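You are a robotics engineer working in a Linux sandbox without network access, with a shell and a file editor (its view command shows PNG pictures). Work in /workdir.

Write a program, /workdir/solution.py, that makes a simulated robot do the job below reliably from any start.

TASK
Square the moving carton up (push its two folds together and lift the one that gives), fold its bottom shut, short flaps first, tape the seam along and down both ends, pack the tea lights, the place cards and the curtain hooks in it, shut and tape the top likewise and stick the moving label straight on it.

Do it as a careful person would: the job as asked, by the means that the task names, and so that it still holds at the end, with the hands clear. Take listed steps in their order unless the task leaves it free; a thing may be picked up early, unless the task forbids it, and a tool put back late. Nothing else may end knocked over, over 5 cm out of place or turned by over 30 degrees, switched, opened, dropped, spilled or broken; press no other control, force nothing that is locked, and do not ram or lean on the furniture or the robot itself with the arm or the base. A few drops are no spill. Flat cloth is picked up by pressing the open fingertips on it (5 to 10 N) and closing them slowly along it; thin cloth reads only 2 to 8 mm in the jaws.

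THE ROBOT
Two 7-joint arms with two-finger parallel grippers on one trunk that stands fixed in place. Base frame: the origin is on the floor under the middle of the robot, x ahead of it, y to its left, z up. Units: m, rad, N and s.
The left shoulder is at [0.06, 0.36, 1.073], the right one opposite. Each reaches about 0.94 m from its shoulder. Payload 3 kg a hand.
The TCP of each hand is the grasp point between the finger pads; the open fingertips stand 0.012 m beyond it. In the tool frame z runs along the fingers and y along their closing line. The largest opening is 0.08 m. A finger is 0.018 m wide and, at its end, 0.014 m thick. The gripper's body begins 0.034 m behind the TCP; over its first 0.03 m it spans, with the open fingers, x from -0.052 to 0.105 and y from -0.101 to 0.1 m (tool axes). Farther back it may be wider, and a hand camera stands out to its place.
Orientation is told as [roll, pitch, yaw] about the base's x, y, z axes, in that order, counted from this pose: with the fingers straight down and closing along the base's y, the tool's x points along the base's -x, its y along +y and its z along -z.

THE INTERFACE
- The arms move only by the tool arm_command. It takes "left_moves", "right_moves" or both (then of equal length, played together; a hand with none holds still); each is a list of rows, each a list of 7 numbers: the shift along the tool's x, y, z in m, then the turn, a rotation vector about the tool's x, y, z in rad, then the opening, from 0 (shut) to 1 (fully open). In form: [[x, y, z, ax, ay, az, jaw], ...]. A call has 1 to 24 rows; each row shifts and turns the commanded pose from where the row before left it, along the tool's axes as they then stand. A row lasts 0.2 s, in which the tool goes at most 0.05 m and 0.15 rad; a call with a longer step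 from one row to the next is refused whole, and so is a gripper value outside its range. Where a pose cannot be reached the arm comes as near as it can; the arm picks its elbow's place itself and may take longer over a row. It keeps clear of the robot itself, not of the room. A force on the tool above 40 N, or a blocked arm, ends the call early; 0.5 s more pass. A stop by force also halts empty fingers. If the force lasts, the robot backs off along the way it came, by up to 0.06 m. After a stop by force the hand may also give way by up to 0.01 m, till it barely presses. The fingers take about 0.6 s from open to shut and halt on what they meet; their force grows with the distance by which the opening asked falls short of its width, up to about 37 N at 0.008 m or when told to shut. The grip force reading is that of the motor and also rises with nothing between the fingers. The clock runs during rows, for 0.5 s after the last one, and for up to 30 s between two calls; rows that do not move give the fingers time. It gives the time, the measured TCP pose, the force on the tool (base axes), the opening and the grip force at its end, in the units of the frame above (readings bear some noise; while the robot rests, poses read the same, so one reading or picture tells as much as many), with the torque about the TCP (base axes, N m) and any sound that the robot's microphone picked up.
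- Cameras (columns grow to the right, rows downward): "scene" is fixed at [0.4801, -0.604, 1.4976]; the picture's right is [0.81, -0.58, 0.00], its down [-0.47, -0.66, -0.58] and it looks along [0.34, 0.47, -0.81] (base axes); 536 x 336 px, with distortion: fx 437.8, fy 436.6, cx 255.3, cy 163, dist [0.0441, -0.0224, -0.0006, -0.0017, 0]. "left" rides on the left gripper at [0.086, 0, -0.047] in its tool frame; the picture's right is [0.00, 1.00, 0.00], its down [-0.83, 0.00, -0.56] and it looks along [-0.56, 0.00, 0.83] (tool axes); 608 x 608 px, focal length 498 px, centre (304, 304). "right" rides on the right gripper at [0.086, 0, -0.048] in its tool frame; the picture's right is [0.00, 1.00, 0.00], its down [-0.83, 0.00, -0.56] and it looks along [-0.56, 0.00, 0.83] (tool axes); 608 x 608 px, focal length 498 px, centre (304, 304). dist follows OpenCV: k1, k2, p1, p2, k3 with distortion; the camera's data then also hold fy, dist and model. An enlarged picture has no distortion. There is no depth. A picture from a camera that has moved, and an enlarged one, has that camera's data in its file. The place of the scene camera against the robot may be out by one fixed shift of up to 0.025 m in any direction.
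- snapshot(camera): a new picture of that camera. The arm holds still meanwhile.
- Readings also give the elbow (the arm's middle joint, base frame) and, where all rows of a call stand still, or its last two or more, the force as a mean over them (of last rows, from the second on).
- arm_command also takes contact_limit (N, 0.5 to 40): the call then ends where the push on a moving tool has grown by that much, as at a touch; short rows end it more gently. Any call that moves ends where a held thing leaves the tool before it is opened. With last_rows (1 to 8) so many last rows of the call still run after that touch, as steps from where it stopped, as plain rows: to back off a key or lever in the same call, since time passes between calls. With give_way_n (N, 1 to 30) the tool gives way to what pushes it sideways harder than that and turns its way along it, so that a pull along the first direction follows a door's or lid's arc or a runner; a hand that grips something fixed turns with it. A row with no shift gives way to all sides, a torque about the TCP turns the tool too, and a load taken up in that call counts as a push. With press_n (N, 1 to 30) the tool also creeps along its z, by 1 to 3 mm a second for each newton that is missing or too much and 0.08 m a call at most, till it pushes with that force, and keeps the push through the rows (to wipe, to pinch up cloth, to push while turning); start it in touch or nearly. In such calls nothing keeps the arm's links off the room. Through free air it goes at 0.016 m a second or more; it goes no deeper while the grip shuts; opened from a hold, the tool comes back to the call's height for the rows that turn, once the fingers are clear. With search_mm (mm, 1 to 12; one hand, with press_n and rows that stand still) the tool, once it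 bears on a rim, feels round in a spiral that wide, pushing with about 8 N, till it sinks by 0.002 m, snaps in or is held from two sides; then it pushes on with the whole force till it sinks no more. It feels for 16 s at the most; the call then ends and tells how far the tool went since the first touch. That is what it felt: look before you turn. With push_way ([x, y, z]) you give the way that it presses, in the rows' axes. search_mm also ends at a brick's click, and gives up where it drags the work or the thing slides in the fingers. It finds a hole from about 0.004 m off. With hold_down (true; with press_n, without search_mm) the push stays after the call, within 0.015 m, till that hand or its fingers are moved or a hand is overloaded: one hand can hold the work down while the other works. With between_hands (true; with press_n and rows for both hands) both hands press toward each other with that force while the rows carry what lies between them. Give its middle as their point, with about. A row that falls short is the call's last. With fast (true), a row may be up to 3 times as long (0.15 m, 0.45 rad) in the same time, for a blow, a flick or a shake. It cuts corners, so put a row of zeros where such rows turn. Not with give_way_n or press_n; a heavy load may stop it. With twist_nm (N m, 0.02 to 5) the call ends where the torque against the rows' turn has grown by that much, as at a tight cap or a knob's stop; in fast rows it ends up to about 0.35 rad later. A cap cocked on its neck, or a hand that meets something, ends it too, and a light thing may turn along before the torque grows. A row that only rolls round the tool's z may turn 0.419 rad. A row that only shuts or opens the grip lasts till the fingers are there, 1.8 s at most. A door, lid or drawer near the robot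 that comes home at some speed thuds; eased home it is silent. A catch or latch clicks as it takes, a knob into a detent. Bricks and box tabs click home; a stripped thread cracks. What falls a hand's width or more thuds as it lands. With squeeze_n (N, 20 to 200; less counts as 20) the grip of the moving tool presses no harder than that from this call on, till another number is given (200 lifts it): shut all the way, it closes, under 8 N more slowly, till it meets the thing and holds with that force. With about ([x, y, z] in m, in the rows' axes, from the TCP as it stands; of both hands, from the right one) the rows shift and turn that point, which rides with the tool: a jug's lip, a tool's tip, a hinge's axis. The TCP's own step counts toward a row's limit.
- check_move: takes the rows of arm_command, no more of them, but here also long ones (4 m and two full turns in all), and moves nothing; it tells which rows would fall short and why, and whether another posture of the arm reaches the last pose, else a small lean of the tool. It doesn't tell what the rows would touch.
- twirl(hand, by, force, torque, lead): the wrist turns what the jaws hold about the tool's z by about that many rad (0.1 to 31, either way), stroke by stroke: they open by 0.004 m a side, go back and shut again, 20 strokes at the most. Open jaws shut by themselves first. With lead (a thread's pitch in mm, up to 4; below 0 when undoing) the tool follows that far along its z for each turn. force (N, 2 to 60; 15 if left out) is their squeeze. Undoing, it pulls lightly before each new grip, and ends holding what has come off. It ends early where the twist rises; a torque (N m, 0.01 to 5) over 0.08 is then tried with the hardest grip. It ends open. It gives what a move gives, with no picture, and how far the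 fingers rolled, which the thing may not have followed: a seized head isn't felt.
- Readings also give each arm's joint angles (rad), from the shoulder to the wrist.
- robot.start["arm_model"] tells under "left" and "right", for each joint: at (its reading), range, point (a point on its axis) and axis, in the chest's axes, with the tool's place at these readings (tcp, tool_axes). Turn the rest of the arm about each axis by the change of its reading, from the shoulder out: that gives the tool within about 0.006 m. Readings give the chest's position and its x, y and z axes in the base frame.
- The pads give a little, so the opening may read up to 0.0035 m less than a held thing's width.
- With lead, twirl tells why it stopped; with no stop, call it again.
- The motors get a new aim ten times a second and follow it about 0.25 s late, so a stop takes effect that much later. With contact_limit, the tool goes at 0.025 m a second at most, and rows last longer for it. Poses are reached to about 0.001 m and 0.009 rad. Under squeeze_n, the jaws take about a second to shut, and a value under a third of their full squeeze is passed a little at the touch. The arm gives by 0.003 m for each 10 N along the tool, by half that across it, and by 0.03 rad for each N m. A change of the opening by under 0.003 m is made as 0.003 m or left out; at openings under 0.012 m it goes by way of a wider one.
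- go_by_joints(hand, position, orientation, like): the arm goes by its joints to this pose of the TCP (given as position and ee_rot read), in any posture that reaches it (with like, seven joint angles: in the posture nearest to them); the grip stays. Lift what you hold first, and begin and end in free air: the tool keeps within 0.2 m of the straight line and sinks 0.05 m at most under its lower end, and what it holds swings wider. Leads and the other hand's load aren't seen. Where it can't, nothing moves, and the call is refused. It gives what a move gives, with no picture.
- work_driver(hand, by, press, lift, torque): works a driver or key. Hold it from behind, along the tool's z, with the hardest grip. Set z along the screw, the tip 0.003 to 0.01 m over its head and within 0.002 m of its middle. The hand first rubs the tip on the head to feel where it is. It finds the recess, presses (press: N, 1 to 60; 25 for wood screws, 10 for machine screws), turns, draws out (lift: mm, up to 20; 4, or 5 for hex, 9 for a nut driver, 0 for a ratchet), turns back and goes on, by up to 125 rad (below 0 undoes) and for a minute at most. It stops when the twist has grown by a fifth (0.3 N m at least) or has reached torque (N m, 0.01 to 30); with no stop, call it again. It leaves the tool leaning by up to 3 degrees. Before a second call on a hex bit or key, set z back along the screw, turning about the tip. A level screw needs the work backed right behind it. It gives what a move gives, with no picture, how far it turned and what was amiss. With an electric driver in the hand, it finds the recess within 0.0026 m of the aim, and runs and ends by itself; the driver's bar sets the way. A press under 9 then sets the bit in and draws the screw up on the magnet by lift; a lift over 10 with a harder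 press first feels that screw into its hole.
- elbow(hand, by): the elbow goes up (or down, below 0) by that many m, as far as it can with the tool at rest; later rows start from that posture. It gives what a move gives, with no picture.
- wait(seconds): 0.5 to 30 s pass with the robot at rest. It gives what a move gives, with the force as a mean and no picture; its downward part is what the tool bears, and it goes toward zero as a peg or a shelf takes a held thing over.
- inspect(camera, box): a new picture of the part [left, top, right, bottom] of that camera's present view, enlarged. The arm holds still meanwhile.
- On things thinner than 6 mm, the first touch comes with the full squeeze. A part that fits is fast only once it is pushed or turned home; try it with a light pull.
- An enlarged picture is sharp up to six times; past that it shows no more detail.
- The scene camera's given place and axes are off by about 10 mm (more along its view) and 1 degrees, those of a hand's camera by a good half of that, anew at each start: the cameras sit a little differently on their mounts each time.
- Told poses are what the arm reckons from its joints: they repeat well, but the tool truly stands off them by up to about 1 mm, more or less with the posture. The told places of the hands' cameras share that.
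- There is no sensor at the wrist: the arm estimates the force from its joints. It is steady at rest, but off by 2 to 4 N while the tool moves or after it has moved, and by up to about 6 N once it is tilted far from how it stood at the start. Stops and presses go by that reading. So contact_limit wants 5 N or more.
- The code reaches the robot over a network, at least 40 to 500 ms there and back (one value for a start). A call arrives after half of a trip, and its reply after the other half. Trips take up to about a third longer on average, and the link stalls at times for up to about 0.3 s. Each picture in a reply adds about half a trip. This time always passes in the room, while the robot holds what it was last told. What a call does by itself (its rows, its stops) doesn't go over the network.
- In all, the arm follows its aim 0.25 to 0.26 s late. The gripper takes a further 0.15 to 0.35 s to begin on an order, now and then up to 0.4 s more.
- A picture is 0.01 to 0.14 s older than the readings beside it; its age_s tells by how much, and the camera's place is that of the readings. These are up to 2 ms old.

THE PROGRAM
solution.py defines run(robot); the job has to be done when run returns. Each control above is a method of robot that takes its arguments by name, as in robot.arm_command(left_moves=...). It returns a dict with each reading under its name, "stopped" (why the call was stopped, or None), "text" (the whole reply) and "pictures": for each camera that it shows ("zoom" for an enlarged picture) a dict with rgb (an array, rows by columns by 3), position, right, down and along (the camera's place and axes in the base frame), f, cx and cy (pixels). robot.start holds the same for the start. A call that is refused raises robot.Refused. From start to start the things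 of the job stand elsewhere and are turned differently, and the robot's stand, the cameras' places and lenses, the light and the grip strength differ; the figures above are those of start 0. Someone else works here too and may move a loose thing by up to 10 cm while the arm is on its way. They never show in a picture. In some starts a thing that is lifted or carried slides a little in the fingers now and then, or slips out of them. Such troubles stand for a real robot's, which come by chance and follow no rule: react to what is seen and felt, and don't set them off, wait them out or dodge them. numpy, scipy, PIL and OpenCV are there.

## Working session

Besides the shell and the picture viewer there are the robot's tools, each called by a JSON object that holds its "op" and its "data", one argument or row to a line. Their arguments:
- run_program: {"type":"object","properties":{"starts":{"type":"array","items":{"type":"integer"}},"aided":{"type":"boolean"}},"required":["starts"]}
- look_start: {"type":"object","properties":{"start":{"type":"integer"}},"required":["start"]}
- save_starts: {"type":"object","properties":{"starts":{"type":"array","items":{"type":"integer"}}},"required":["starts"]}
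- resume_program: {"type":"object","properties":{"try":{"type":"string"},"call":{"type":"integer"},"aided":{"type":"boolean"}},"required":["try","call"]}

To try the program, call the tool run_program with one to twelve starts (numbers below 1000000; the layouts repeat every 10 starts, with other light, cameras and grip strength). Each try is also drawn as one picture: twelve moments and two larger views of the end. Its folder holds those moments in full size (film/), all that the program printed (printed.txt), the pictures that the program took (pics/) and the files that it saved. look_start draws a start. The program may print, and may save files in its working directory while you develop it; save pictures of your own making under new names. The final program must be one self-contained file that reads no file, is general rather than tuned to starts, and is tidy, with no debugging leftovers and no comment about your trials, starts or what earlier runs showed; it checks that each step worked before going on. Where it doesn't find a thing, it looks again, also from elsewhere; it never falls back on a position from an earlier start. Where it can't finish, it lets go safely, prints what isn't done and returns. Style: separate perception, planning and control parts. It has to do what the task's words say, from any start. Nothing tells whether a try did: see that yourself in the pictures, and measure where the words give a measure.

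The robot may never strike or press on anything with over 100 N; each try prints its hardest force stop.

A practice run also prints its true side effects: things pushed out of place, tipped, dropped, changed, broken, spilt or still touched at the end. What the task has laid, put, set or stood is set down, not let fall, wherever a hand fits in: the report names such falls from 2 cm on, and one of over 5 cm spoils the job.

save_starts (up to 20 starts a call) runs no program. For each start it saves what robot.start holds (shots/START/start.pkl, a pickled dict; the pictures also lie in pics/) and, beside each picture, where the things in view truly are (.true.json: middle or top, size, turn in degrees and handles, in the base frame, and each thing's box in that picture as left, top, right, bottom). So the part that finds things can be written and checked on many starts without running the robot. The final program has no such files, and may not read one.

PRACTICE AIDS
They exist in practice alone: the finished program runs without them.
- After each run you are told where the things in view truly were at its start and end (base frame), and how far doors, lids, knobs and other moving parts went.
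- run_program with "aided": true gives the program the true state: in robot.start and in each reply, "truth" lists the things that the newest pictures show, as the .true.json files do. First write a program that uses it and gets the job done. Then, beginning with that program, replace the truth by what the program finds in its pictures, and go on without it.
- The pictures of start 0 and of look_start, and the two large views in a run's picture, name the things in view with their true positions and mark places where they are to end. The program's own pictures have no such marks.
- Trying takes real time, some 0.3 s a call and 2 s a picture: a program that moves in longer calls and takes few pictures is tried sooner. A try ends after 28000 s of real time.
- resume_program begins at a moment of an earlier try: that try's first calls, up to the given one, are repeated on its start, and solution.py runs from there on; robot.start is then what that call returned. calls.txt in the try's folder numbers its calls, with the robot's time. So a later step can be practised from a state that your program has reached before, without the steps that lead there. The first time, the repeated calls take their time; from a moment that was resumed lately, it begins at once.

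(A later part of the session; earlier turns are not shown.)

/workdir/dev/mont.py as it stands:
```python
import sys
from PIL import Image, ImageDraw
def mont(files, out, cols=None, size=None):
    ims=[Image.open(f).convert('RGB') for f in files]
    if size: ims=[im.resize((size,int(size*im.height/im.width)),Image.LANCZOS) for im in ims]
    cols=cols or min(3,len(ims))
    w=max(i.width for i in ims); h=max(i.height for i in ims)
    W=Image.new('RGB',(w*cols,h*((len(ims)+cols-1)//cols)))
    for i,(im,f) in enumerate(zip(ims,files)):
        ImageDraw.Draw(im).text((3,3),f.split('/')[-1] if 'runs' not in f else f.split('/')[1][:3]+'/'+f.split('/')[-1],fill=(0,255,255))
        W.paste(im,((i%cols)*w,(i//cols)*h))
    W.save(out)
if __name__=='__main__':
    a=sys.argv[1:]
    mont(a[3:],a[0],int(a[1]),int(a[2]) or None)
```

```bash
cd /workdir; tail -100 runs/134_start168/calls.txt | cut -c1-150 | awk '{printf "%s | ", $0} NR%4==0{print ""}'; ls runs/134_start168/pics | grep png | tail -45 | tr '\n' ' '
```

```text
332 755.0 s arm_command | 333 755.1 s snapshot | 334 756.6 s arm_command | 335 758.8 s arm_command | 
336 760.5 s arm_command | 337 760.6 s snapshot | 338 762.2 s arm_command | 339 763.4 s arm_command | 
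340 767.0 s arm_command | 341 767.8 s arm_command | 342 771.0 s arm_command | 343 773.1 s arm_command | 
344 775.1 s arm_command | 345 776.7 s arm_command | 346 777.6 s go_by_joints | 347 780.0 s go_by_joints | 
348 780.1 s snapshot | 349 780.2 s snapshot | 350 782.8 s snapshot | 351 782.9 s snapshot | 
352 785.0 s go_by_joints | 353 786.5 s go_by_joints | 354 786.6 s snapshot | 355 786.7 s snapshot | 
356 789.3 s go_by_joints | 357 791.1 s go_by_joints | 358 791.2 s snapshot | 359 791.3 s snapshot | 
360 794.5 s go_by_joints | 361 794.6 s snapshot | 362 796.7 s go_by_joints | 363 796.8 s snapshot | 
364 798.8 s go_by_joints | 365 801.7 s go_by_joints | 366 803.1 s arm_command | 367 803.2 s snapshot | 
368 804.7 s arm_command | 369 806.8 s arm_command | 370 808.6 s arm_command | 371 808.7 s snapshot | 
372 810.5 s arm_command | 373 811.7 s arm_command | 374 813.6 s arm_command | 375 814.4 s arm_command | 
376 815.3 s go_by_joints | 377 817.9 s go_by_joints | 378 817.9 s snapshot | 379 818.0 s snapshot | 
380 820.5 s snapshot | 381 820.6 s snapshot | 382 822.6 s go_by_joints | 383 824.2 s go_by_joints | 
384 824.3 s snapshot | 385 824.4 s snapshot | 386 827.0 s go_by_joints | 387 828.8 s go_by_joints | 
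388 828.9 s snapshot | 389 829.0 s snapshot | 390 832.4 s go_by_joints | 391 832.4 s snapshot | 
392 834.3 s go_by_joints | 393 837.9 s go_by_joints | 394 839.3 s arm_command | 395 839.4 s snapshot | 
396 840.9 s arm_command | 397 842.0 s arm_command | 398 843.6 s arm_command | 399 844.8 s arm_command | 
400 847.5 s arm_command | 401 848.2 s arm_command | 402 849.1 s go_by_joints | 403 851.4 s go_by_joints | 
404 851.5 s snapshot | 405 851.6 s snapshot | 406 854.0 s snapshot | 407 854.1 s snapshot | 
408 856.0 s go_by_joints | 409 857.6 s go_by_joints | 410 857.6 s snapshot | 411 857.8 s snapshot | 
412 860.3 s go_by_joints | 413 862.1 s go_by_joints | 414 862.2 s snapshot | 415 862.3 s snapshot | 
416 865.5 s go_by_joints | 417 865.6 s snapshot | 418 867.6 s go_by_joints | 419 867.6 s snapshot | 
420 869.9 s go_by_joints | 421 869.9 s snapshot | 422 871.8 s go_by_joints | 423 874.9 s go_by_joints | 
424 876.3 s arm_command | 425 876.4 s snapshot | 426 877.8 s arm_command | 427 879.0 s arm_command | 
428 880.8 s arm_command | 429 882.0 s arm_command | 430 884.5 s arm_command | 431 885.3 s arm_command | 
359_left.png 360_right.png 361_left.png 362_right.png 365_left.png 366_right.png 369_left.png 370_right.png 372_left.png 376_left.png 380_left.png 392_left.png 393_right.png 394_left.png 395_right.png 398_left.png 399_right.png 402_left.png 403_right.png 405_left.png 407_left.png 411_left.png 416_left.png 423_left.png 424_right.png 425_left.png 426_right.png 429_left.png 430_right.png 433_left.png 434_right.png 436_left.png 440_left.png 450_left.png 451_right.png 452_left.png 453_right.png 456_left.png 457_right.png 460_left.png 461_right.png 463_left.png 465_left.png 467_left.png 471_left.png 
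```

View /workdir/runs/134_start168/film.png

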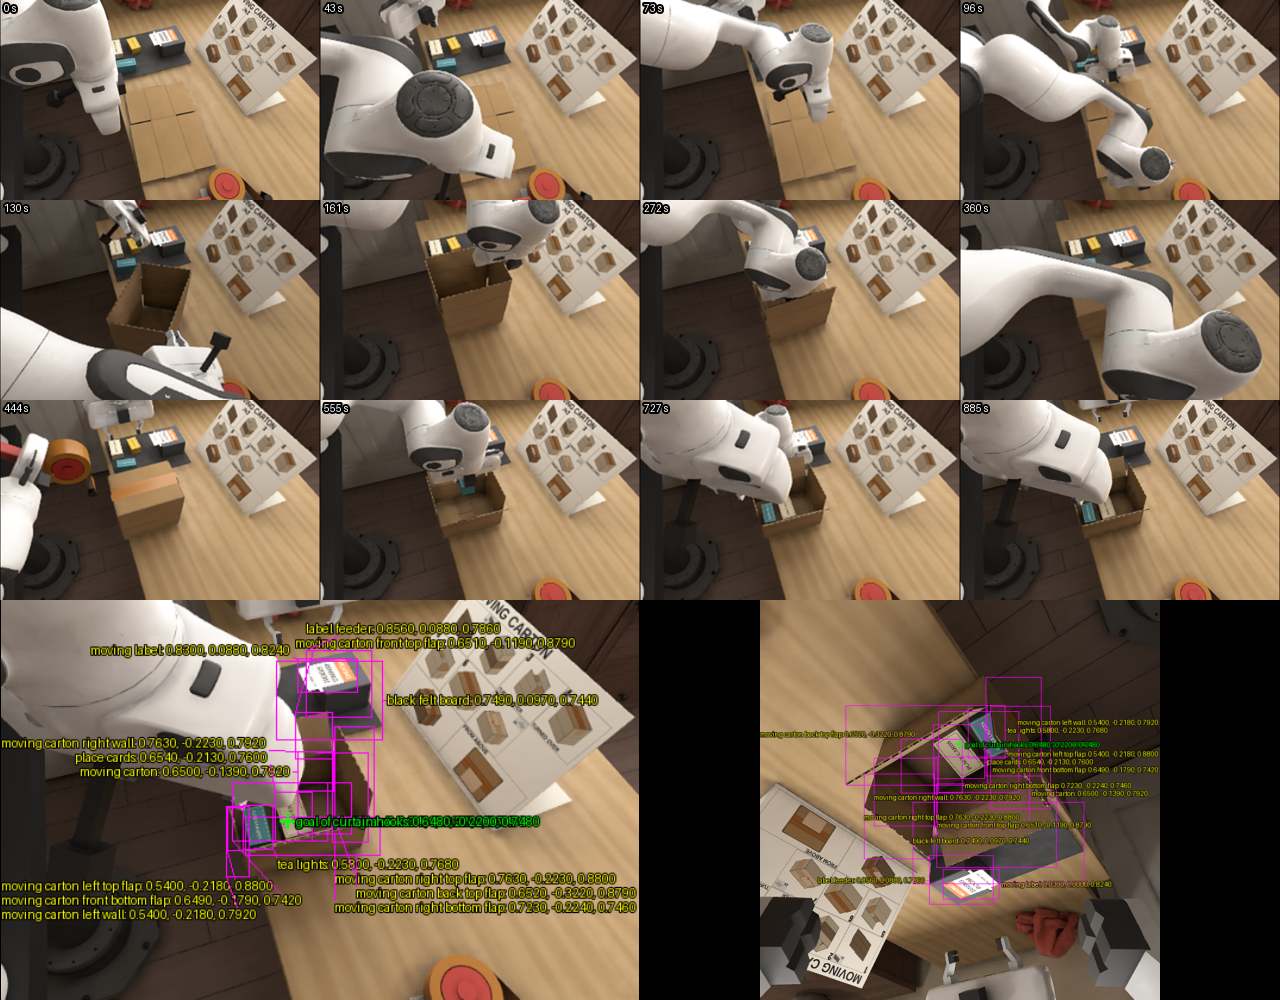

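```bash
cd /workdir && P=runs/134_start168/pics; python3 dev/mont.py v/a.png 4 400 $P/372_left.png $P/376_left.png $P/380_left.png $P/405_left.png $P/407_left.png $P/411_left.png $P/416_left.png $P/436_left.png $P/440_left.png $P/463_left.png $P/467_left.png $P/471_left.png; sed -n 290,332p runs/134_start168/calls.txt | awk '{printf "%s | ", $0} NR%5==0{print ""}'; ls $P | grep png | tail -75 | head -32 | tr '\n' ' '
```

```text
290 691.5 s go_by_joints | 291 691.6 s snapshot | 292 693.9 s go_by_joints | 293 694.0 s snapshot | 294 696.2 s go_by_joints | 
295 697.7 s go_by_joints | 296 697.8 s snapshot | 297 697.9 s snapshot | 298 703.9 s go_by_joints | 299 707.0 s go_by_joints | 
300 708.3 s arm_command | 301 708.4 s snapshot | 302 709.9 s arm_command | 303 712.1 s arm_command | 304 713.8 s arm_command | 
305 713.9 s snapshot | 306 715.8 s arm_command | 307 716.9 s arm_command | 308 720.5 s arm_command | 309 721.3 s arm_command | 
310 724.5 s arm_command | 311 726.7 s arm_command | 312 728.7 s arm_command | 313 730.2 s arm_command | 314 731.1 s go_by_joints | 
315 733.6 s go_by_joints | 316 733.6 s snapshot | 317 733.7 s snapshot | 318 736.2 s snapshot | 319 736.4 s snapshot | 
320 738.4 s go_by_joints | 321 739.9 s go_by_joints | 322 740.0 s snapshot | 323 740.1 s snapshot | 324 742.7 s go_by_joints | 
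325 744.5 s go_by_joints | 326 744.6 s snapshot | 327 744.7 s snapshot | 328 748.0 s go_by_joints | 329 748.0 s snapshot | 
330 750.1 s go_by_joints | 331 753.7 s go_by_joints | 332 755.0 s arm_command | 261_left.png 262_right.png 264_left.png 269_right.png 273_right.png 280_left.png 281_right.png 282_left.png 284_right.png 286_left.png 289_left.png 293_left.png 300_left.png 305_right.png 309_right.png 317_left.png 318_right.png 319_left.png 320_right.png 323_left.png 324_right.png 327_left.png 328_right.png 331_left.png 333_left.png 335_left.png 338_left.png 339_right.png 343_left.png 347_left.png 359_left.png 360_right.png 
```

```bash
cd /workdir && grep -n "def find_pack" -B2 -A75 dev/src/1b_finders.py; cat dev/raw.py
```

```text
195-
196-
197:def find_pack(views, name, guess, reach, turn, others):
198-    shape = block_shape(guess.size, PACK_COLOURS[name])
199-    return Box(find(views, name, guess.pose, reach, turn, others, shape), guess.size)
200-
201-
202-def require_footing(pack, board):
203-    """Make sure that a pack was found at the height of what lies under it."""
204-    level = BOARD_TOP if board.distance([*pack.pose[:2, 3], BOARD_TOP]) < 0.001 else TABLE
205-    if abs(pack.pose[2, 3] - pack.size[2] / 2 - level) > 0.001:
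206-        raise NotSeen('a pack does not lie where it seems to')
207-    return pack
208-
209-
210-def find_stray_pack(views, name, around, board, others):
211-    """A pack anywhere around a place, on the board or on the table, on its back or on its side."""
212-    length, width, height = PACK_SIZES[name]
213-    found = []
214-    for size, level in itertools.product(((length, width, height), (length, height, width)), (BOARD_TOP, TABLE)):
215-        shape = block_shape(size, PACK_COLOURS[name])
216-        with suppress(NotSeen):
217-            pose = find(views, name, shift(*around[:2], level + size[2] / 2), 0.25, 90, others, shape)
218-            found.append((support(views, shape.at(pose), others), require_footing(Box(pose, size), board)))
219-    if not found:
220-        raise NotSeen(f'the {name} cannot be seen')
221-    return max(found, key=lambda entry: entry[0])[1]
222-
223-
224-def find_gripped_pack(views, name, guess):
225-    """A pack between the fingers, in whose shade its colour tells little."""
226-    return find(views, name, guess.pose, 0.045, 3, shape=block_shape(guess.size, None), least=0)
227-
228-
229-def find_stowed_pack(views, name, guess, carton):
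230-    """A pack in the carton, where the light is dim and brownish."""
231-    for view in views:
232-        view.light = SHADE
233-    return find(views, name, guess.pose, 0.07, 90, carton.boxes(), block_shape(guess.size, PACK_COLOURS[name]), 0.4)
234-
235-
236-def find_gun(views, guess, reach, turn, others=()):
237-    """The gun with the same side up as in a guess, and how well the pictures bear it out."""
238-    side = 'gun on edge' if on_edge(guess) else 'plate side' if upside_down(guess) else 'tape gun'
239-    shape = SHAPES[side].at(inv(HUB))
240-    hub = find(views, 'tape gun', guess @ HUB, reach, turn, others, shape, 0.55 if side == 'tape gun' else 0.42)
241-    return hub @ inv(HUB), support(views, shape.at(hub), others)
242-
243-
244-def find_stray_gun(views, others):
245-    """The gun anywhere on the right half of the table, turned any way and with any side up."""
246-    found = []
247-    for lie in GUN_LIES:
248-        with suppress(NotSeen):
249-            found.append(find_gun(views, shift(0.76, -0.48) @ lie @ inv(HUB), 0.4, 180, others))
250-    if not found:
251-        raise NotSeen('the tape gun cannot be seen')
252-    return max(found, key=lambda entry: entry[1])[0]
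253-
254-
255-def find_held_gun(views, hand, grip):
256-    """The pose of the gun in the hand; it may have slid or swung between the jaws since it was taken with a grip."""
257-    def slipped(values):
258-        return hand @ frame(values[:3]) @ ry(values[3]) @ inv(grip)
259-
260-    shape, guess = replace(SHAPES['plate side'], colour=None), hand @ inv(grip)
261-    slips = list(itertools.product(span(-0.03, 0.03, 0.004), [0], span(-0.012, 0.028, 0.004), span(-21, 21, 1.5)))
262-    scores = search(views, shape.at(guess), np.array([slipped(values) for values in slips]) @ inv(guess), 3)
263-    values = refine(views, lambda values: shape.at(slipped(values)), (0.02, 0.001, 0.008, 10), (), (6, 4, 3, 2, 2),
264-                    np.array(slips[np.argmax(scores)]))
265-    require(views, 'tape gun', shape.at(slipped(values)), (), 0.4)
266-    return slipped(values * (1, 0, 1, 1))
267-
268-
269-def fit_carton(views, carton, reaches):
270-    def changed_by(values):
271-        return replace(carton, pose=slid(carton.pose, values), corner=carton.corner + values[3],
272-                       upper=tuple(carton.upper + values[4:]))
exec(open('dev/scn.py').read())
def rawviews(run,first,count,mount=None,gap=0.08):
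    fs=[f for f in sorted(glob.glob('runs/%s/pics/*.png'%run)) if 'scene' not in f and int(os.path.basename(f)[:3])>0][first:first+count] if isinstance(first,int) else [glob.glob('runs/%s/pics/%03d_*.png'%(run,i))[0] for i in first]
    ps=[picture(f) for f in fs]; hs=['left' if 'left' in os.path.basename(f) else 'right' for f in fs]
    tool=[frame(p['position'],Rotation.from_matrix(np.column_stack([p[k] for k in ('right','down','along')])).as_matrix())@inv(CAMERA) for p in ps]
    out=[]
    for i,(p,h) in enumerate(zip(ps,hs)):
        st={h:(tool[i],gap)}; j=i+1 if h=='left' else i-1
        if 0<=j<len(ps) and hs[j]!=h: st[hs[j]]=(tool[j],gap)
        out.append(View(p,h,st,(mount or {}).get(h,np.eye(4))))
    return out
```

```bash
cd /workdir && P=runs/134_start168/pics; python3 dev/mont.py v/a.png 4 400 $P/335_left.png $P/338_left.png $P/343_left.png $P/347_left.png $P/372_left.png $P/376_left.png $P/380_left.png $P/411_left.png $P/416_left.png $P/440_left.png $P/467_left.png $P/471_left.png; sed -n 95,196p dev/src/1b_finders.py
```

```text
                          colour='red', spots=np.vstack([red, red_hub[:2]]) * (1, 1, -1))
    standing = Shape.of([handle], plate, beside_plate, rim, core, colour='red', spots=red * (1, 1, 0))
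    standing.solids += [Box(HUB @ rz(turn), (0.076, 0.076, 0.047)) for turn in (0, 30, 60)]
    return roll_side, plate_side, standing


def flat_shape():
    """The flat carton's upper layer, a short and a long wall with two flaps each; the slits count most."""
    lines = []
    for body, reach, fold, flap, slit, low in ((0.047, 0.128, 0.1913, 0.1875, 0.0329, 0.0065),
                                               (0.051, 0.132, -0.1913, -0.1875, 0.0277, 0.0112)):
        lines += [line((-body, fold, low), (body, fold, low)), line((-reach, flap, 0.002), (-reach, slit, 0.002))]
        for side in (1, -1):
            corners = np.array([(body, flap, low), (reach, flap, low), (reach, slit, 0.012), (body, slit, 0.012)])
            corners[:, 0] *= side
            lines += [outline(*corners)] + 3 * [line(*corners[2:])]
    return Shape.of([], *lines)


SHAPES = {'board': block_shape(BOARD_SIZE, 'dark'), 'label': block_shape((*LABEL_SIZE, 0.0004), 'white'),
          'flat carton': flat_shape(),
          'tape': Shape.of([], *(line((-0.1, y, 0), (0.1, y, 0)) for y in (-0.024, 0.024))),
          **dict(zip(('tape gun', 'plate side', 'gun on edge'), gun_shapes())),
          **{name: block_shape(size, PACK_COLOURS[name]) for name, size in PACK_SIZES.items()}}


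def candidates(views, shape, pose, reach, turn, count, others=()):
    """The likeliest poses of a shape that has slid over the table from a pose, but not into other things."""
    placed, size = shape.at(pose), norm(np.ptp(shape.edges[:, 0], axis=0)) / 2
    blur = 3 if size < 0.1 else 6 if reach > 0.05 else 4
    step = 0.0015 * blur * min(1, 1500 * max(norm(view.eye - place(pose)) / view.f for view in views))
    changes = slides(pose, reach, step, turn, np.degrees(1.3 * step / size))
    for box in others:
        changes = changes[box.distance((changes @ pose)[:, :3, 3]) > 0.01]
    if shape.colour:
        counts = cover(views, placed, changes)
        changes = changes[np.argsort(-counts)[:min(8000 // len(views), np.sum(counts >= 0.6 * counts.max()))]]
    scores, poses = search(views, placed, changes, blur), changes @ pose
    ends = poses[:, :3, 3] + size * np.array([1, -1])[:, None, None] * poses[:, :3, 0]
    for _ in range(count):
        best = np.argmax(scores)
        yield poses[best]
        scores[norm(ends - ends[:, best, None], axis=-1).max(axis=0) < 3 * step] = -np.inf


def fit(views, shape, pose, others):
    """The pose next to a rough one; a fine search tells close parallel edges apart."""
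    def refined(start, reaches):
        best = refine(views, lambda values: shape.at(slid(start, values)), (0.01, 0.01, 5), others, reaches)
        return slid(start, best)

    pose = refined(pose, (8, 6, 4))
    changes = slides(pose, 0.005, 0.001, 0, 1)
    return refined(changes[np.argmax(search(views, shape.at(pose), changes, 1, 300))] @ pose, (2, 2))


def require(views, name, shape, others, least):
    """Make sure that the pictures bear out a shape's edges and its colour."""
    share = support(views, shape, others)
    if shape.colour:
        hits = [view.coloured(shape.spots, shape.colour)[view.sees(shape.spots, others)] for view in views]
        share *= min(1, 2 * sum(map(np.sum, hits)) / max(sum(map(len, hits)), 3))
    if share < least:
        raise NotSeen(f'the {name} cannot be seen')


def find(views, name, guess, reach, turn, others=(), shape=None, least=0.5):
    """The pose of a thing that lies within some distance and angle of a guess."""
    shape = shape or SHAPES[name]
    fits = [fit(views, shape, rough, others) for rough in candidates(views, shape, guess, reach, turn, 4, others)]
    best = max(fits, key=lambda pose: merit(views, shape.at(pose), others, 1))
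    require(views, name, shape.at(best), others, least)
    return best


def find_table_edge(views, board):
    xs = board[0, 3] + span(-0.3, -0.18, 0.002)
    edge = Shape.of([], line((0, -0.5, TABLE), (0, 0.35, TABLE)))
    return xs[np.argmax(search(views, edge, np.array([shift(x) for x in xs]), 3))]


def find_all(views):
    """The cameras' mounts, the scene and the flat carton; the things are first found with rough mounts."""
    rough, roughly = mounts_by_features(views), partial(find, views, least=0.2)
    remount(views, rough)
    board = roughly('board', shift(0.8, 0.15, BOARD_TOP - BOARD_SIZE[2] / 2), 0.22, 30)
    label = roughly('label', board @ shift(0.08, 0, LABEL_HEIGHT - board[2, 3]), 0.1, 25)
    others = [feeder_box(label)]
    poses = {'board': board, 'label': label,
             'tape gun': roughly('tape gun', shift(0.9, -0.55, GUN_HEIGHT) @ rz(-90), 0.25, 55),
             'flat carton': roughly('flat carton', shift(0.75, -0.24, TABLE), 0.2, 35)}
    for name, size in PACK_SIZES.items():
        poses[name] = roughly(name, board @ shift(-0.06, 0, (BOARD_SIZE[2] + size[2]) / 2), 0.17, 90, others)
    mounts = remount(views, mounts_by_edges(views, rough, poses, others))
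    poses = {name: fit(views, SHAPES[name], pose, others) for name, pose in poses.items()}
    for name, pose in poses.items():
        require(views, name, SHAPES[name].at(pose), () if name == 'label' else others, 0.5)
    scene = Scene(find_table_edge(views, board), Box(poses['board'], BOARD_SIZE), poses['label'], poses['tape gun'],
                  {name: Box(poses[name], size) for name, size in PACK_SIZES.items()})
    return mounts, scene, poses['flat carton']
```

View /workdir/v/a.png

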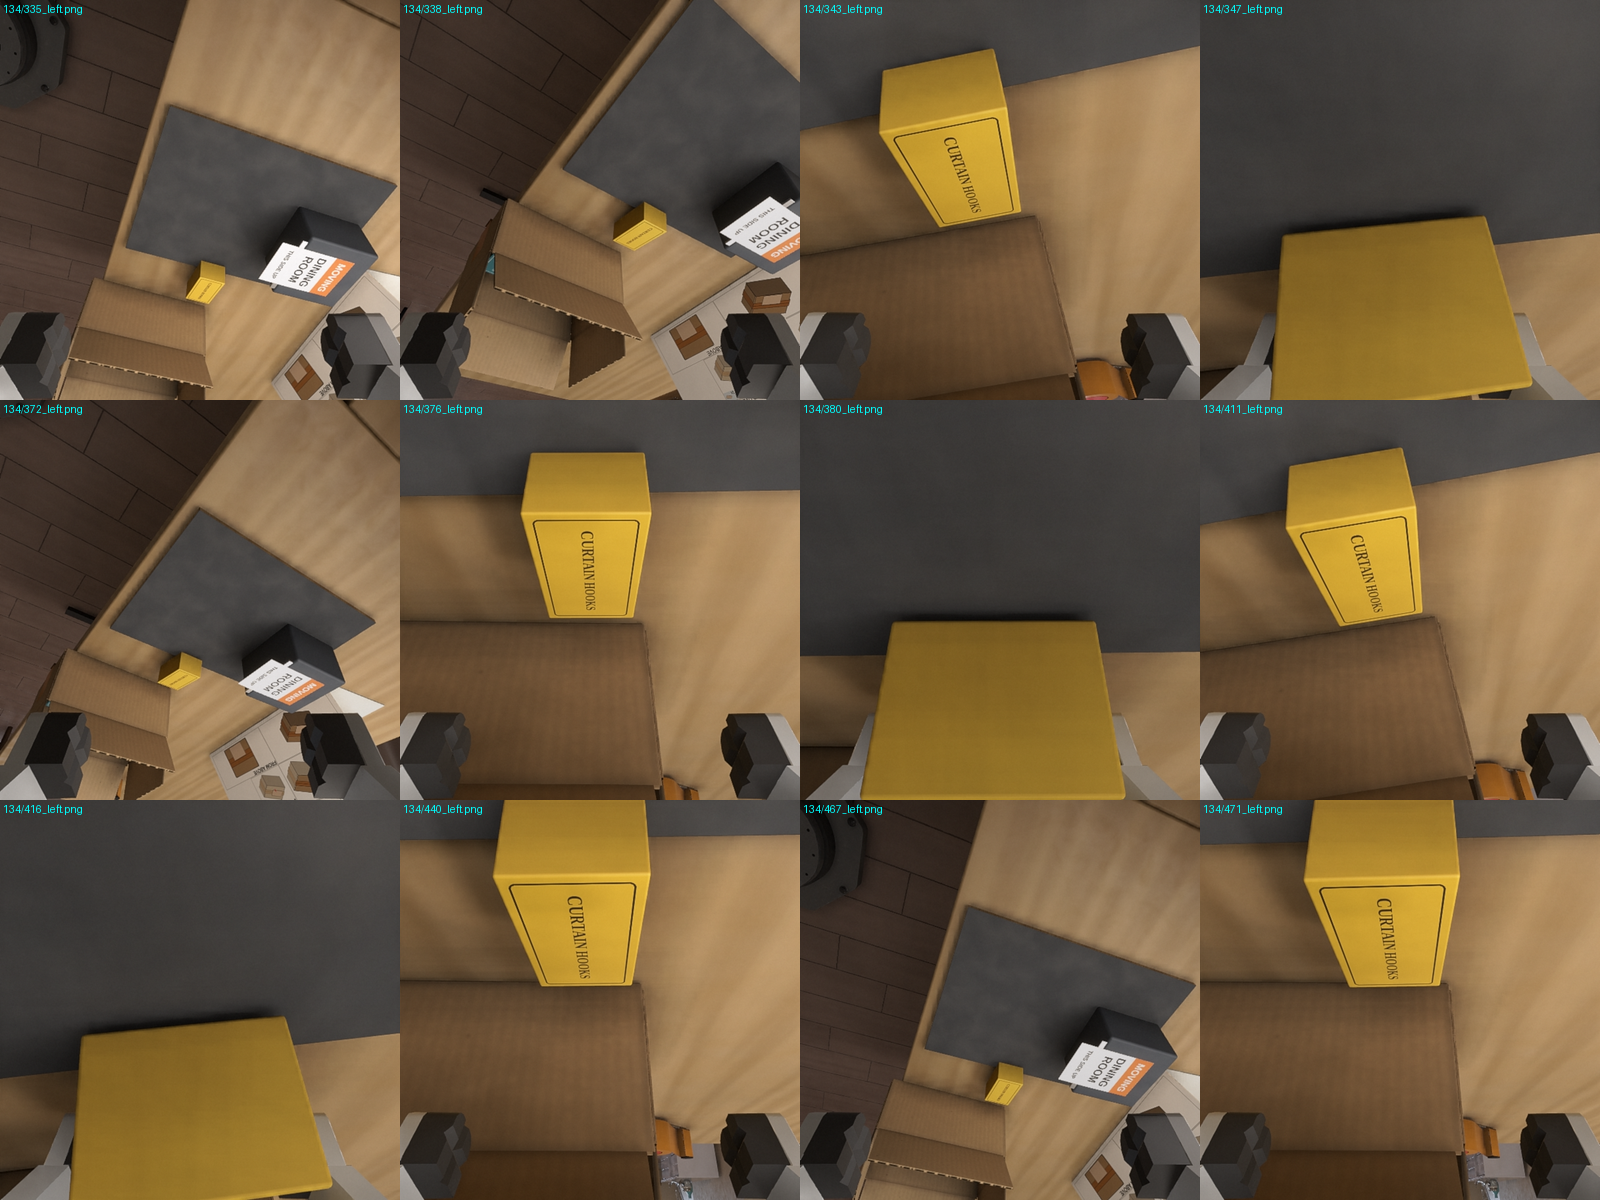

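```bash
cd /workdir && sed -n 255,440p runs/134_start169/calls.txt | sed 's/arm_command/A/; s/go_by_joints/J/; s/snapshot/S/; s/ s / /' | awk '{printf "%s | ", $0} NR%10==0{print ""}'; ls runs/134_start169/pics | grep png | sed -n 70,150p | tr '\n' ' '; sed -n 1,112p dev/src/2_planning.py
```

```text
255 673.2 A | 256 673.4 S | 257 675.3 A | 258 678.1 A | 259 680.5 A | 260 682.4 A | 261 684.1 A | 262 688.2 J | 263 688.4 S | 264 691.0 J | 
265 695.1 J | 266 696.6 A | 267 696.8 S | 268 698.5 A | 269 700.8 A | 270 702.9 A | 271 704.6 A | 272 705.9 A | 273 707.8 A | 274 709.1 A | 
275 710.0 A | 276 713.3 A | 277 717.4 J | 278 719.2 J | 279 719.4 S | 280 719.7 S | 281 722.5 S | 282 722.8 S | 283 724.9 J | 284 726.8 J | 
285 727.1 S | 286 727.4 S | 287 730.0 J | 288 732.0 J | 289 732.1 S | 290 732.4 S | 291 735.9 J | 292 736.1 S | 293 738.3 J | 294 741.4 J | 
295 742.9 A | 296 743.1 S | 297 744.7 A | 298 747.0 A | 299 749.1 A | 300 749.3 S | 301 751.1 A | 302 753.4 A | 303 755.4 A | 304 756.6 A | 
305 757.7 A | 306 758.6 A | 307 762.1 A | 308 764.4 A | 309 766.8 A | 310 768.5 A | 311 769.4 J | 312 771.7 J | 313 771.9 S | 314 772.2 S | 
315 774.9 S | 316 775.2 S | 317 777.2 J | 318 779.1 J | 319 779.3 S | 320 779.6 S | 321 782.2 J | 322 784.1 J | 323 784.3 S | 324 784.6 S | 
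325 788.1 J | 326 788.3 S | 327 790.4 J | 328 793.5 J | 329 795.0 A | 330 795.2 S | 331 796.8 A | 332 799.1 A | 333 801.0 A | 334 801.2 S | 
335 803.0 A | 336 805.6 A | 337 807.5 A | 338 808.8 A | 339 810.0 A | 340 810.9 A | 341 814.6 A | 342 816.9 A | 343 818.8 A | 344 820.5 A | 
345 821.5 J | 346 823.7 J | 347 823.9 S | 348 824.2 S | 349 826.9 S | 350 827.2 S | 351 829.3 J | 352 831.1 J | 353 831.3 S | 354 831.6 S | 
355 834.1 J | 356 836.1 J | 357 836.3 S | 358 836.6 S | 359 840.1 J | 360 840.3 S | 361 842.5 J | 362 845.6 J | 363 847.1 A | 364 847.3 S | 
365 848.9 A | 366 851.2 A | 367 853.1 A | 368 853.3 S | 369 855.2 A | 370 857.7 A | 371 859.6 A | 372 860.9 A | 373 862.2 A | 374 863.1 A | 
375 866.6 A | 376 868.9 A | 377 871.2 A | 378 872.9 A | 379 873.9 J | 380 876.1 J | 381 876.4 S | 382 876.7 S | 383 879.2 S | 384 879.5 S | 
385 881.5 J | 386 883.2 J | 387 883.4 S | 388 883.7 S | 389 886.2 J | 390 888.2 J | 391 888.4 S | 392 888.7 S | 393 892.1 J | 394 892.3 S | 
395 894.5 J | 396 897.5 J | 397 899.0 A | 398 899.2 S | 399 900.9 A | 400 903.2 A | 401 905.1 A | 402 905.3 S | 403 907.1 A | 404 909.8 A | 
405 911.5 A | 406 912.8 A | 407 914.1 A | 408 915.0 A | 409 918.6 A | 410 920.9 A | 411 923.0 A | 412 924.7 A | 413 925.7 J | 414 927.9 J | 
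415 928.1 S | 416 928.4 S | 417 930.7 S | 418 931.0 S | 419 933.0 J | 420 934.6 J | 421 934.8 S | 422 935.1 S | 423 937.6 J | 424 939.6 J | 
425 939.8 S | 426 940.1 S | 427 943.5 J | 428 943.7 S | 429 945.9 J | 430 948.8 J | 431 950.3 A | 432 950.5 S | 433 952.1 A | 434 954.5 A | 
435 956.4 A | 436 956.5 S | 437 958.4 A | 438 962.5 A | 439 966.8 A | 440 969.0 A | 288_right.png 290_left.png 293_left.png 297_left.png 304_left.png 309_right.png 321_left.png 322_right.png 323_left.png 324_right.png 327_left.png 328_right.png 332_left.png 333_right.png 335_left.png 339_left.png 343_left.png 357_left.png 358_right.png 359_left.png 360_right.png 363_left.png 364_right.png 367_left.png 368_right.png 370_left.png 374_left.png 378_left.png 392_left.png 393_right.png 394_left.png 395_right.png 398_left.png 399_right.png 402_left.png 403_right.png 405_left.png 409_left.png 413_left.png 427_left.png 428_right.png 429_left.png 430_right.png 433_left.png 434_right.png 437_left.png 438_right.png 440_left.png 444_left.png 449_left.png 462_left.png 463_right.png 464_left.png 465_right.png 468_left.png 469_right.png 472_left.png 473_right.png 475_left.png 479_left.png 484_left.png 492_left.png 496_right.png 500_right.png 508_left.png 509_right.png 510_left.png 511_right.png 517_left.png 518_right.png 525_left.png 526_right.png 529_left.png 539_left.png 540_right.png 552_left.png 553_right.png 556_right.png 566_left.png 568_left.png 582_left.png # ---------------------------------------------------------------------------
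# Planning
# ---------------------------------------------------------------------------

TABLE_BOX = box_from(np.eye(4), (0, 2), (-1, 1), (0, TABLE))


def down(camera_side):
    """The tool with its fingertips at the origin, pointing down."""
    return pointing(-Z, camera_side) @ shift(z=-TIP)


def fingertips(face, x, y, height, lean=0.0, camera_side=Y):
    """The fingertips at a point over a face, the wrist leaning toward the face's +y."""
    return face @ shift(x, y, height) @ rx(-lean) @ down(camera_side)


def raised(pose, height):
    return shift(z=height) @ pose


def viewpoint(target, azimuth, pitch, distance):
    """The tool pose from which the hand's camera looks at a target."""
    camera = frame(target) @ rz(azimuth) @ ry(pitch) @ shift(-distance) @ ry(90) @ rz(90)
    return camera @ inv(CAMERA)


def reach_margin(hand, pose):
    """By how much the arm could stretch further at a pose."""
    wrist = apply(pose, (0, 0, -0.21)) - SHOULDER[hand]
    along = wrist @ pose[:3, 2]
    return 0.719 - np.hypot(along, norm(wrist - along * pose[:3, 2]) - 0.088)


def vantage(hand, target, azimuth, pitch):
    """A viewpoint on the hand's own side, drawn back as far as the arm needs."""
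    poses = [viewpoint(target, -azimuth * SIDE[hand], pitch, distance) for distance in span(0.5, 0.7, 0.02)]
    return max(poses, key=lambda pose: min(reach_margin(hand, pose), 0.04))


def points_down(pose):
    return pose[2, 2] < -0.7


def wrist_angle(hand, pose):
    """How far the arm must turn a hand that points down; the two arms mirror each other."""
    back = SHOULDER[hand] - place(pose)
    return (SIDE[hand] * (heading(pose) - np.degrees(np.arctan2(back[1], back[0]))) + 195) % 360 - 195


def wrist_can_turn(hand, pose):
    return -172 < wrist_angle(hand, pose) < 150


def turning_way(hand, start, goal):
    """Waypoints for a hand that points down, turning the way that its last joint allows."""
    turn = wrap(heading(goal) - heading(start))
    turn += 360 * round((SIDE[hand] * (wrist_angle(hand, goal) - wrist_angle(hand, start)) - turn) / 360)
    unturned = slid(goal, (0, 0, -turn))
    return [slid(between(start, unturned, share), (0, 0, turn * share)) for share in (1 / 3, 2 / 3)] + [goal]


def skin(boxes, step=0.012):
    """Points on the surfaces of boxes."""
    points = []
    for box in boxes:
        half = np.array(box.size) / 2
        grid = np.stack(np.meshgrid(*(span(-h, h, step) for h in half)), axis=-1).reshape(-1, 3)
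        points.append(apply(box.pose, grid[(np.abs(grid) > half - 1e-6).any(axis=1)]))
    return np.vstack(points)


def clearance(points, obstacles):
    middle = points.mean(axis=0)
    radius = norm(points - middle, axis=1).max()
    near = [box for box in obstacles if box.distance(middle) < radius + 0.05]
    return min([0.05] + [box.distance(points).min() for box in near])


def best_of(candidates, cost, margins):
    """The candidate whose cost plus shortfall of margins is least; margins come cheapest first."""
    best, least = None, np.inf
    for candidate in sorted(candidates, key=cost):
        total = cost(candidate)
        if total >= least:
            break
        for margin in margins(candidate):
            total += 1000 * min(margin, 0) ** 2 - min(margin, 0)
            if total >= least:
                break
        else:
            best, least = candidate, total
    return best


HAND = skin(hand_boxes(np.eye(4), 0.048))
SHEET = skin([box_from(np.eye(4), (-STANDING, STANDING), (-FLAT_WIDTH / 2, FLAT_WIDTH / 2), (0.004, 0.004))])
FOOTPRINT = skin([box_from(np.eye(4), (-0.185, 0.185), (-0.085, 0.085), (0.004, 0.004)),
                  box_from(np.eye(4), (-0.15, 0.15), (-0.14, 0.14), (0.004, 0.004))], 0.02)


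def plan_drag(hands, spots, change, jaw, obstacles):
    """How a hand can slide a thing by one of some spots on its top, or None."""
    points = skin(hand_boxes(np.eye(4), jaw * OPENING))

    def press(choice):
        _, spot, turn, lean = choice
        return frame(spot) @ rz(turn) @ ry(lean) @ down(X)

    def margins(choice):
        poses = [raised(pose, height) for pose in (press(choice), change @ press(choice)) for height in (0, 0.07, 0.15)]
        yield from (0 if wrist_can_turn(choice[0], pose) else -1 for pose in poses)
```

```bash
cd /workdir && sed -n 418,520p dev/src/2_planning.py; cat dev/src/0a_geometry.py | sed -n 20,152p
```

```text
    height = (LENGTH + PLY) / 2 * sin(roll) + max(STANDING * cos(roll), -CLOSED * cos(roll))
    return ground @ shift(z=height + clear) @ ry(roll)


def wall_grip(ground, roll, clear, gap, second=False):
    """Both hands level against the long walls, for the first or the second quarter turn."""
    spot = apply(rolled(ground, roll, clear), (-0.05, 0, -0.036 if second else 0.022))
    spin = roll - (180 if second else 45)
    lean = 13 * cos(spin)
    across = (WIDTH + PLY) / 2 + gap + FINGER * abs(sin(lean))
    return {hand: frame(spot, ground[:3, :3]) @ ry(spin) @ shift(y=side * across) @ rx(side * lean)
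            @ pointing(-side * Y, Z) @ shift(z=-TIP) for hand, side in SIDE.items()}


# -- packing and labelling

PACK_LEAN, PACK_DEPTH = 15, 0.014

# The hands, turns, leans, tilts and offsets to choose from for a grasp.
STOWING_GRASPS = ['right'], (0, 180), [PACK_LEAN], [0], (0, -0.012, 0.012)
ALL_GRASPS = HANDS, (0, 180), (-35, -25, -15, 0, 15, 25, 35), span(-21, 21, 7), span(-0.022, 0.022, 0.011)
LABEL_PLACE = shift(y=0.04)  # the middle of the left long flap
LABEL_LAYING = (0.006, 0.085), (-0.02, 0.064), (-0.033, 0.032), (-0.038, 0.02)


def in_carton(face, x, height, tilt=0.0, y=0.0):
    """The right hand inside the carton, the fingertips this far over its floor."""
    return face @ shift(x, y, height - FACE - SHORT_HINGE + PLY / 2) @ ry(tilt) @ rx(PACK_LEAN) @ down(Y)


def stow_path(carton, size, under=None):
    """The way of a held pack into the carton: to the near end, or onto a pile of some height in the middle."""
    rest = size[2] - PACK_DEPTH
    if under is None:
        stations = [(0, 0.093, 0), (-0.02, 0.063, 15), (-0.045, 0.048, 32), (-0.047, rest + 0.008, 32)]
    else:
        stations = [(0.002, 0.1, 0), (0.002, under + rest, 0)]
    hand, boxes = skin(hand_boxes(np.eye(4), 0.06)), carton.boxes()
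    long_sides = boxes[2:4] + boxes[6:8]

    def room(y):
        return min(0.008, clearance(apply(in_carton(carton.face, *stations[-1], y), hand), long_sides)) - 0.01 * abs(y)

    y = max(span(-0.02, 0.01, 0.002), key=room)
    return [in_carton(carton.face, *station, y) for station in [(0, 0.22, 0), *stations]]


def carrying_way(grasp, entry, carton):
    """The way of a pack to above the carton; as far as the arm reaches, it keeps back from the table's edge."""
    def kept_back(pose):
        room = max(0.07 - apply(inv(carton.pose), place(pose))[0], 0)
        poses = [frame(inward * carton.pose[:3, 0]) @ pose for inward in span(room, 0, 0.01)]
        return max(poses, key=lambda pose: min(reach_margin('right', pose), 0.025))

    above = raised(grasp, entry[2, 3] - grasp[2, 3])
    return [raised(grasp, 0.04), *map(kept_back, [above, *turning_way('right', above, entry)[:-1]]), entry]


def pack_grasp(pack, turn, lean, tilt=0.0, offset=0.0):
    """A grasp across a pack's width, the wrist leaning away from the camera."""
    top = pack.pose @ rz(turn) @ shift(offset, 0, pack.size[2] / 2 - PACK_DEPTH)
    return top @ rx(tilt) @ ry(-lean) @ down(X)


def plan_grasp(choices, pack, obstacles, room=0.003):
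    """The hand and the pose for the plainest grasp of a pack that is within reach and has room, or None."""
    points = skin(hand_boxes(np.eye(4), pack.size[1] + 0.02))

    def margins(choice):
        hand, pose = choice[0], pack_grasp(pack, *choice[1:])
        yield 0 if wrist_can_turn(hand, pose) else -1
        yield min(reach_margin(hand, pose), reach_margin(hand, raised(pose, 0.18))) - 0.015
        for height in span(0, 0.12, 0.03):
            yield clearance(apply(raised(pose, height), points), obstacles + [TABLE_BOX]) - 0.008

    def cost(choice):
        hand, turn, lean, tilt, offset = choice
        return (1e-3 * (hand == 'right') + 1e-6 * abs(wrap(heading(pack.pose) + turn - 90))
                + 2e-5 * abs(lean) + 1e-5 * tilt ** 2 + 0.03 * abs(offset))

    best = best_of(itertools.product(*choices), cost, margins)
    return (best[0], pack_grasp(pack, *best[1:])) if min(margins(best)) + 0.008 > room else None


def plan_pack_drag(pack, scene, obstacles):
    """The drag that brings a pack out from between other things, on the board or on the table as it lies."""
    on_board = pack.pose[2, 3] - pack.size[2] / 2 > BOARD_TOP - 0.002
    obstacles = [box for box in obstacles if not (on_board and box is scene.board)]
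    outline, points = skin([pack]), skin(hand_boxes(np.eye(4), pack.size[1] + 0.02))
    tight = min(clearance(outline, obstacles), 0.01)

    def margins(way):
        moved = Box(frame(way) @ pack.pose, pack.size)
        if on_board:
            yield from np.array(BOARD_SIZE[:2]) / 2 - 0.03 - np.abs(apply(inv(scene.board.pose), place(moved.pose))[:2])
        yield moved.pose[0, 3] - scene.table_edge - 0.06
        yield from (5 * (clearance(outline + share * way, obstacles) - tight) for share in span(0.2, 1, 0.2))
        grasps = [pack_grasp(moved, turn, 0) for turn in (0, 180)]
        yield 0.2 * (max(clearance(apply(grasp, points), obstacles) for grasp in grasps) - 0.025)

    ways = [length * rz(turn)[:3, 0] for length in (0.03, 0.05, 0.07) for turn in span(0, 345, 15)]
    spots = [apply(pack.pose, (x, 0, pack.size[2] / 2 + 0.004)) for x in (-0.015, 0, 0.015)]
    return plan_drag(HANDS, spots, frame(best_of(ways, lambda way: 0.01 * norm(way), margins)), 0.0, obstacles)
    """A step did not go as planned."""


# ---------------------------------------------------------------------------
# Geometry
# ---------------------------------------------------------------------------

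X, Y, Z = np.eye(3)
HANDS = ('left', 'right')
SIDE = {'left': 1, 'right': -1}


def sin(degrees):
    return np.sin(np.radians(degrees))


def cos(degrees):
    return np.cos(np.radians(degrees))


def wrap(degrees, period=360):
    return (degrees + period / 2) % period - period / 2


def unit(vector):
    vector = np.asarray(vector, float)
    return vector / norm(vector, axis=-1, keepdims=True)


def frame(origin=(0, 0, 0), axes=np.eye(3)):
    pose = np.eye(4)
    pose[:3, :3], pose[:3, 3] = axes, origin
    return pose


def shift(x=0.0, y=0.0, z=0.0):
    return frame((x, y, z))


def rx(degrees):
    c, s = cos(degrees), sin(degrees)
    return frame(axes=[[1, 0, 0], [0, c, -s], [0, s, c]])


def ry(degrees):
    c, s = cos(degrees), sin(degrees)
    return frame(axes=[[c, 0, s], [0, 1, 0], [-s, 0, c]])


def rz(degrees):
    c, s = cos(degrees), sin(degrees)
    return frame(axes=[[c, -s, 0], [s, c, 0], [0, 0, 1]])


def nudge(change):
    """The pose for a shift (m) followed by a rotation vector (degrees)."""
    return frame(change[:3], cv2.Rodrigues(np.radians(change[3:6]))[0])


def slid(pose, values):
    """A pose shifted over the table and turned about the vertical."""
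    return frame(place(pose) + (*values[:2], 0), rz(values[2])[:3, :3] @ pose[:3, :3])


def apply(pose, points):
    points = np.asarray(points, float)
    return (points.reshape(-1, 3) @ pose[:3, :3].T + pose[:3, 3]).reshape(points.shape)


def place(pose):
    return pose[:3, 3].copy()


def heading(pose):
    return np.degrees(np.arctan2(pose[1, 0], pose[0, 0]))


def upside_down(pose):
    return pose[2, 2] < -0.5


def on_edge(pose):
    return abs(pose[2, 2]) < 0.5


def turn_between(first, second):
    """The rotation vector (rad, in the first pose's axes) that leads to the second."""
    return Rotation.from_matrix(first[:3, :3].T @ second[:3, :3]).as_rotvec()


def apart(first, second):
    """The distance and the angle between two poses."""
    return norm(place(first) - place(second)), np.degrees(norm(turn_between(first, second)))


def between(first, second, share):
    turn = Rotation.from_rotvec(share * turn_between(first, second)).as_matrix()
    return frame(place(first) + share * (place(second) - place(first)), first[:3, :3] @ turn)


def pointing(along, camera_side):
    """Tool axes with the fingers along one direction and the camera toward the other."""
    z = unit(along)
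    x = unit(camera_side - z * np.dot(camera_side, z))
    return frame(axes=np.column_stack([x, np.cross(z, x), z]))


def span(first, last, step):
    """Evenly spaced values from first to last, at most step apart."""
    return np.linspace(first, last, int(np.ceil(abs(last - first) / step - 1e-9)) + 1)


@dataclass
class Box:
    pose: np.ndarray
    size: tuple

    def distance(self, points):
        """How far each point lies outside the box (below 0 inside)."""
        beyond = np.abs(apply(inv(self.pose), points)) - np.array(self.size) / 2
        return norm(np.maximum(beyond, 0), axis=-1) + np.minimum(beyond.max(axis=-1), 0)

    def corners(self):
        signs = np.array(list(itertools.product((-1, 1), repeat=3)))
        return apply(self.pose, signs * np.array(self.size) / 2)


def box_from(pose, x, y, z):
    """The box that covers these ranges in the axes of a pose."""
    ranges = np.array([x, y, z], float)
    return Box(pose @ frame(ranges.mean(axis=1)), tuple(np.abs(ranges[:, 1] - ranges[:, 0])))
```

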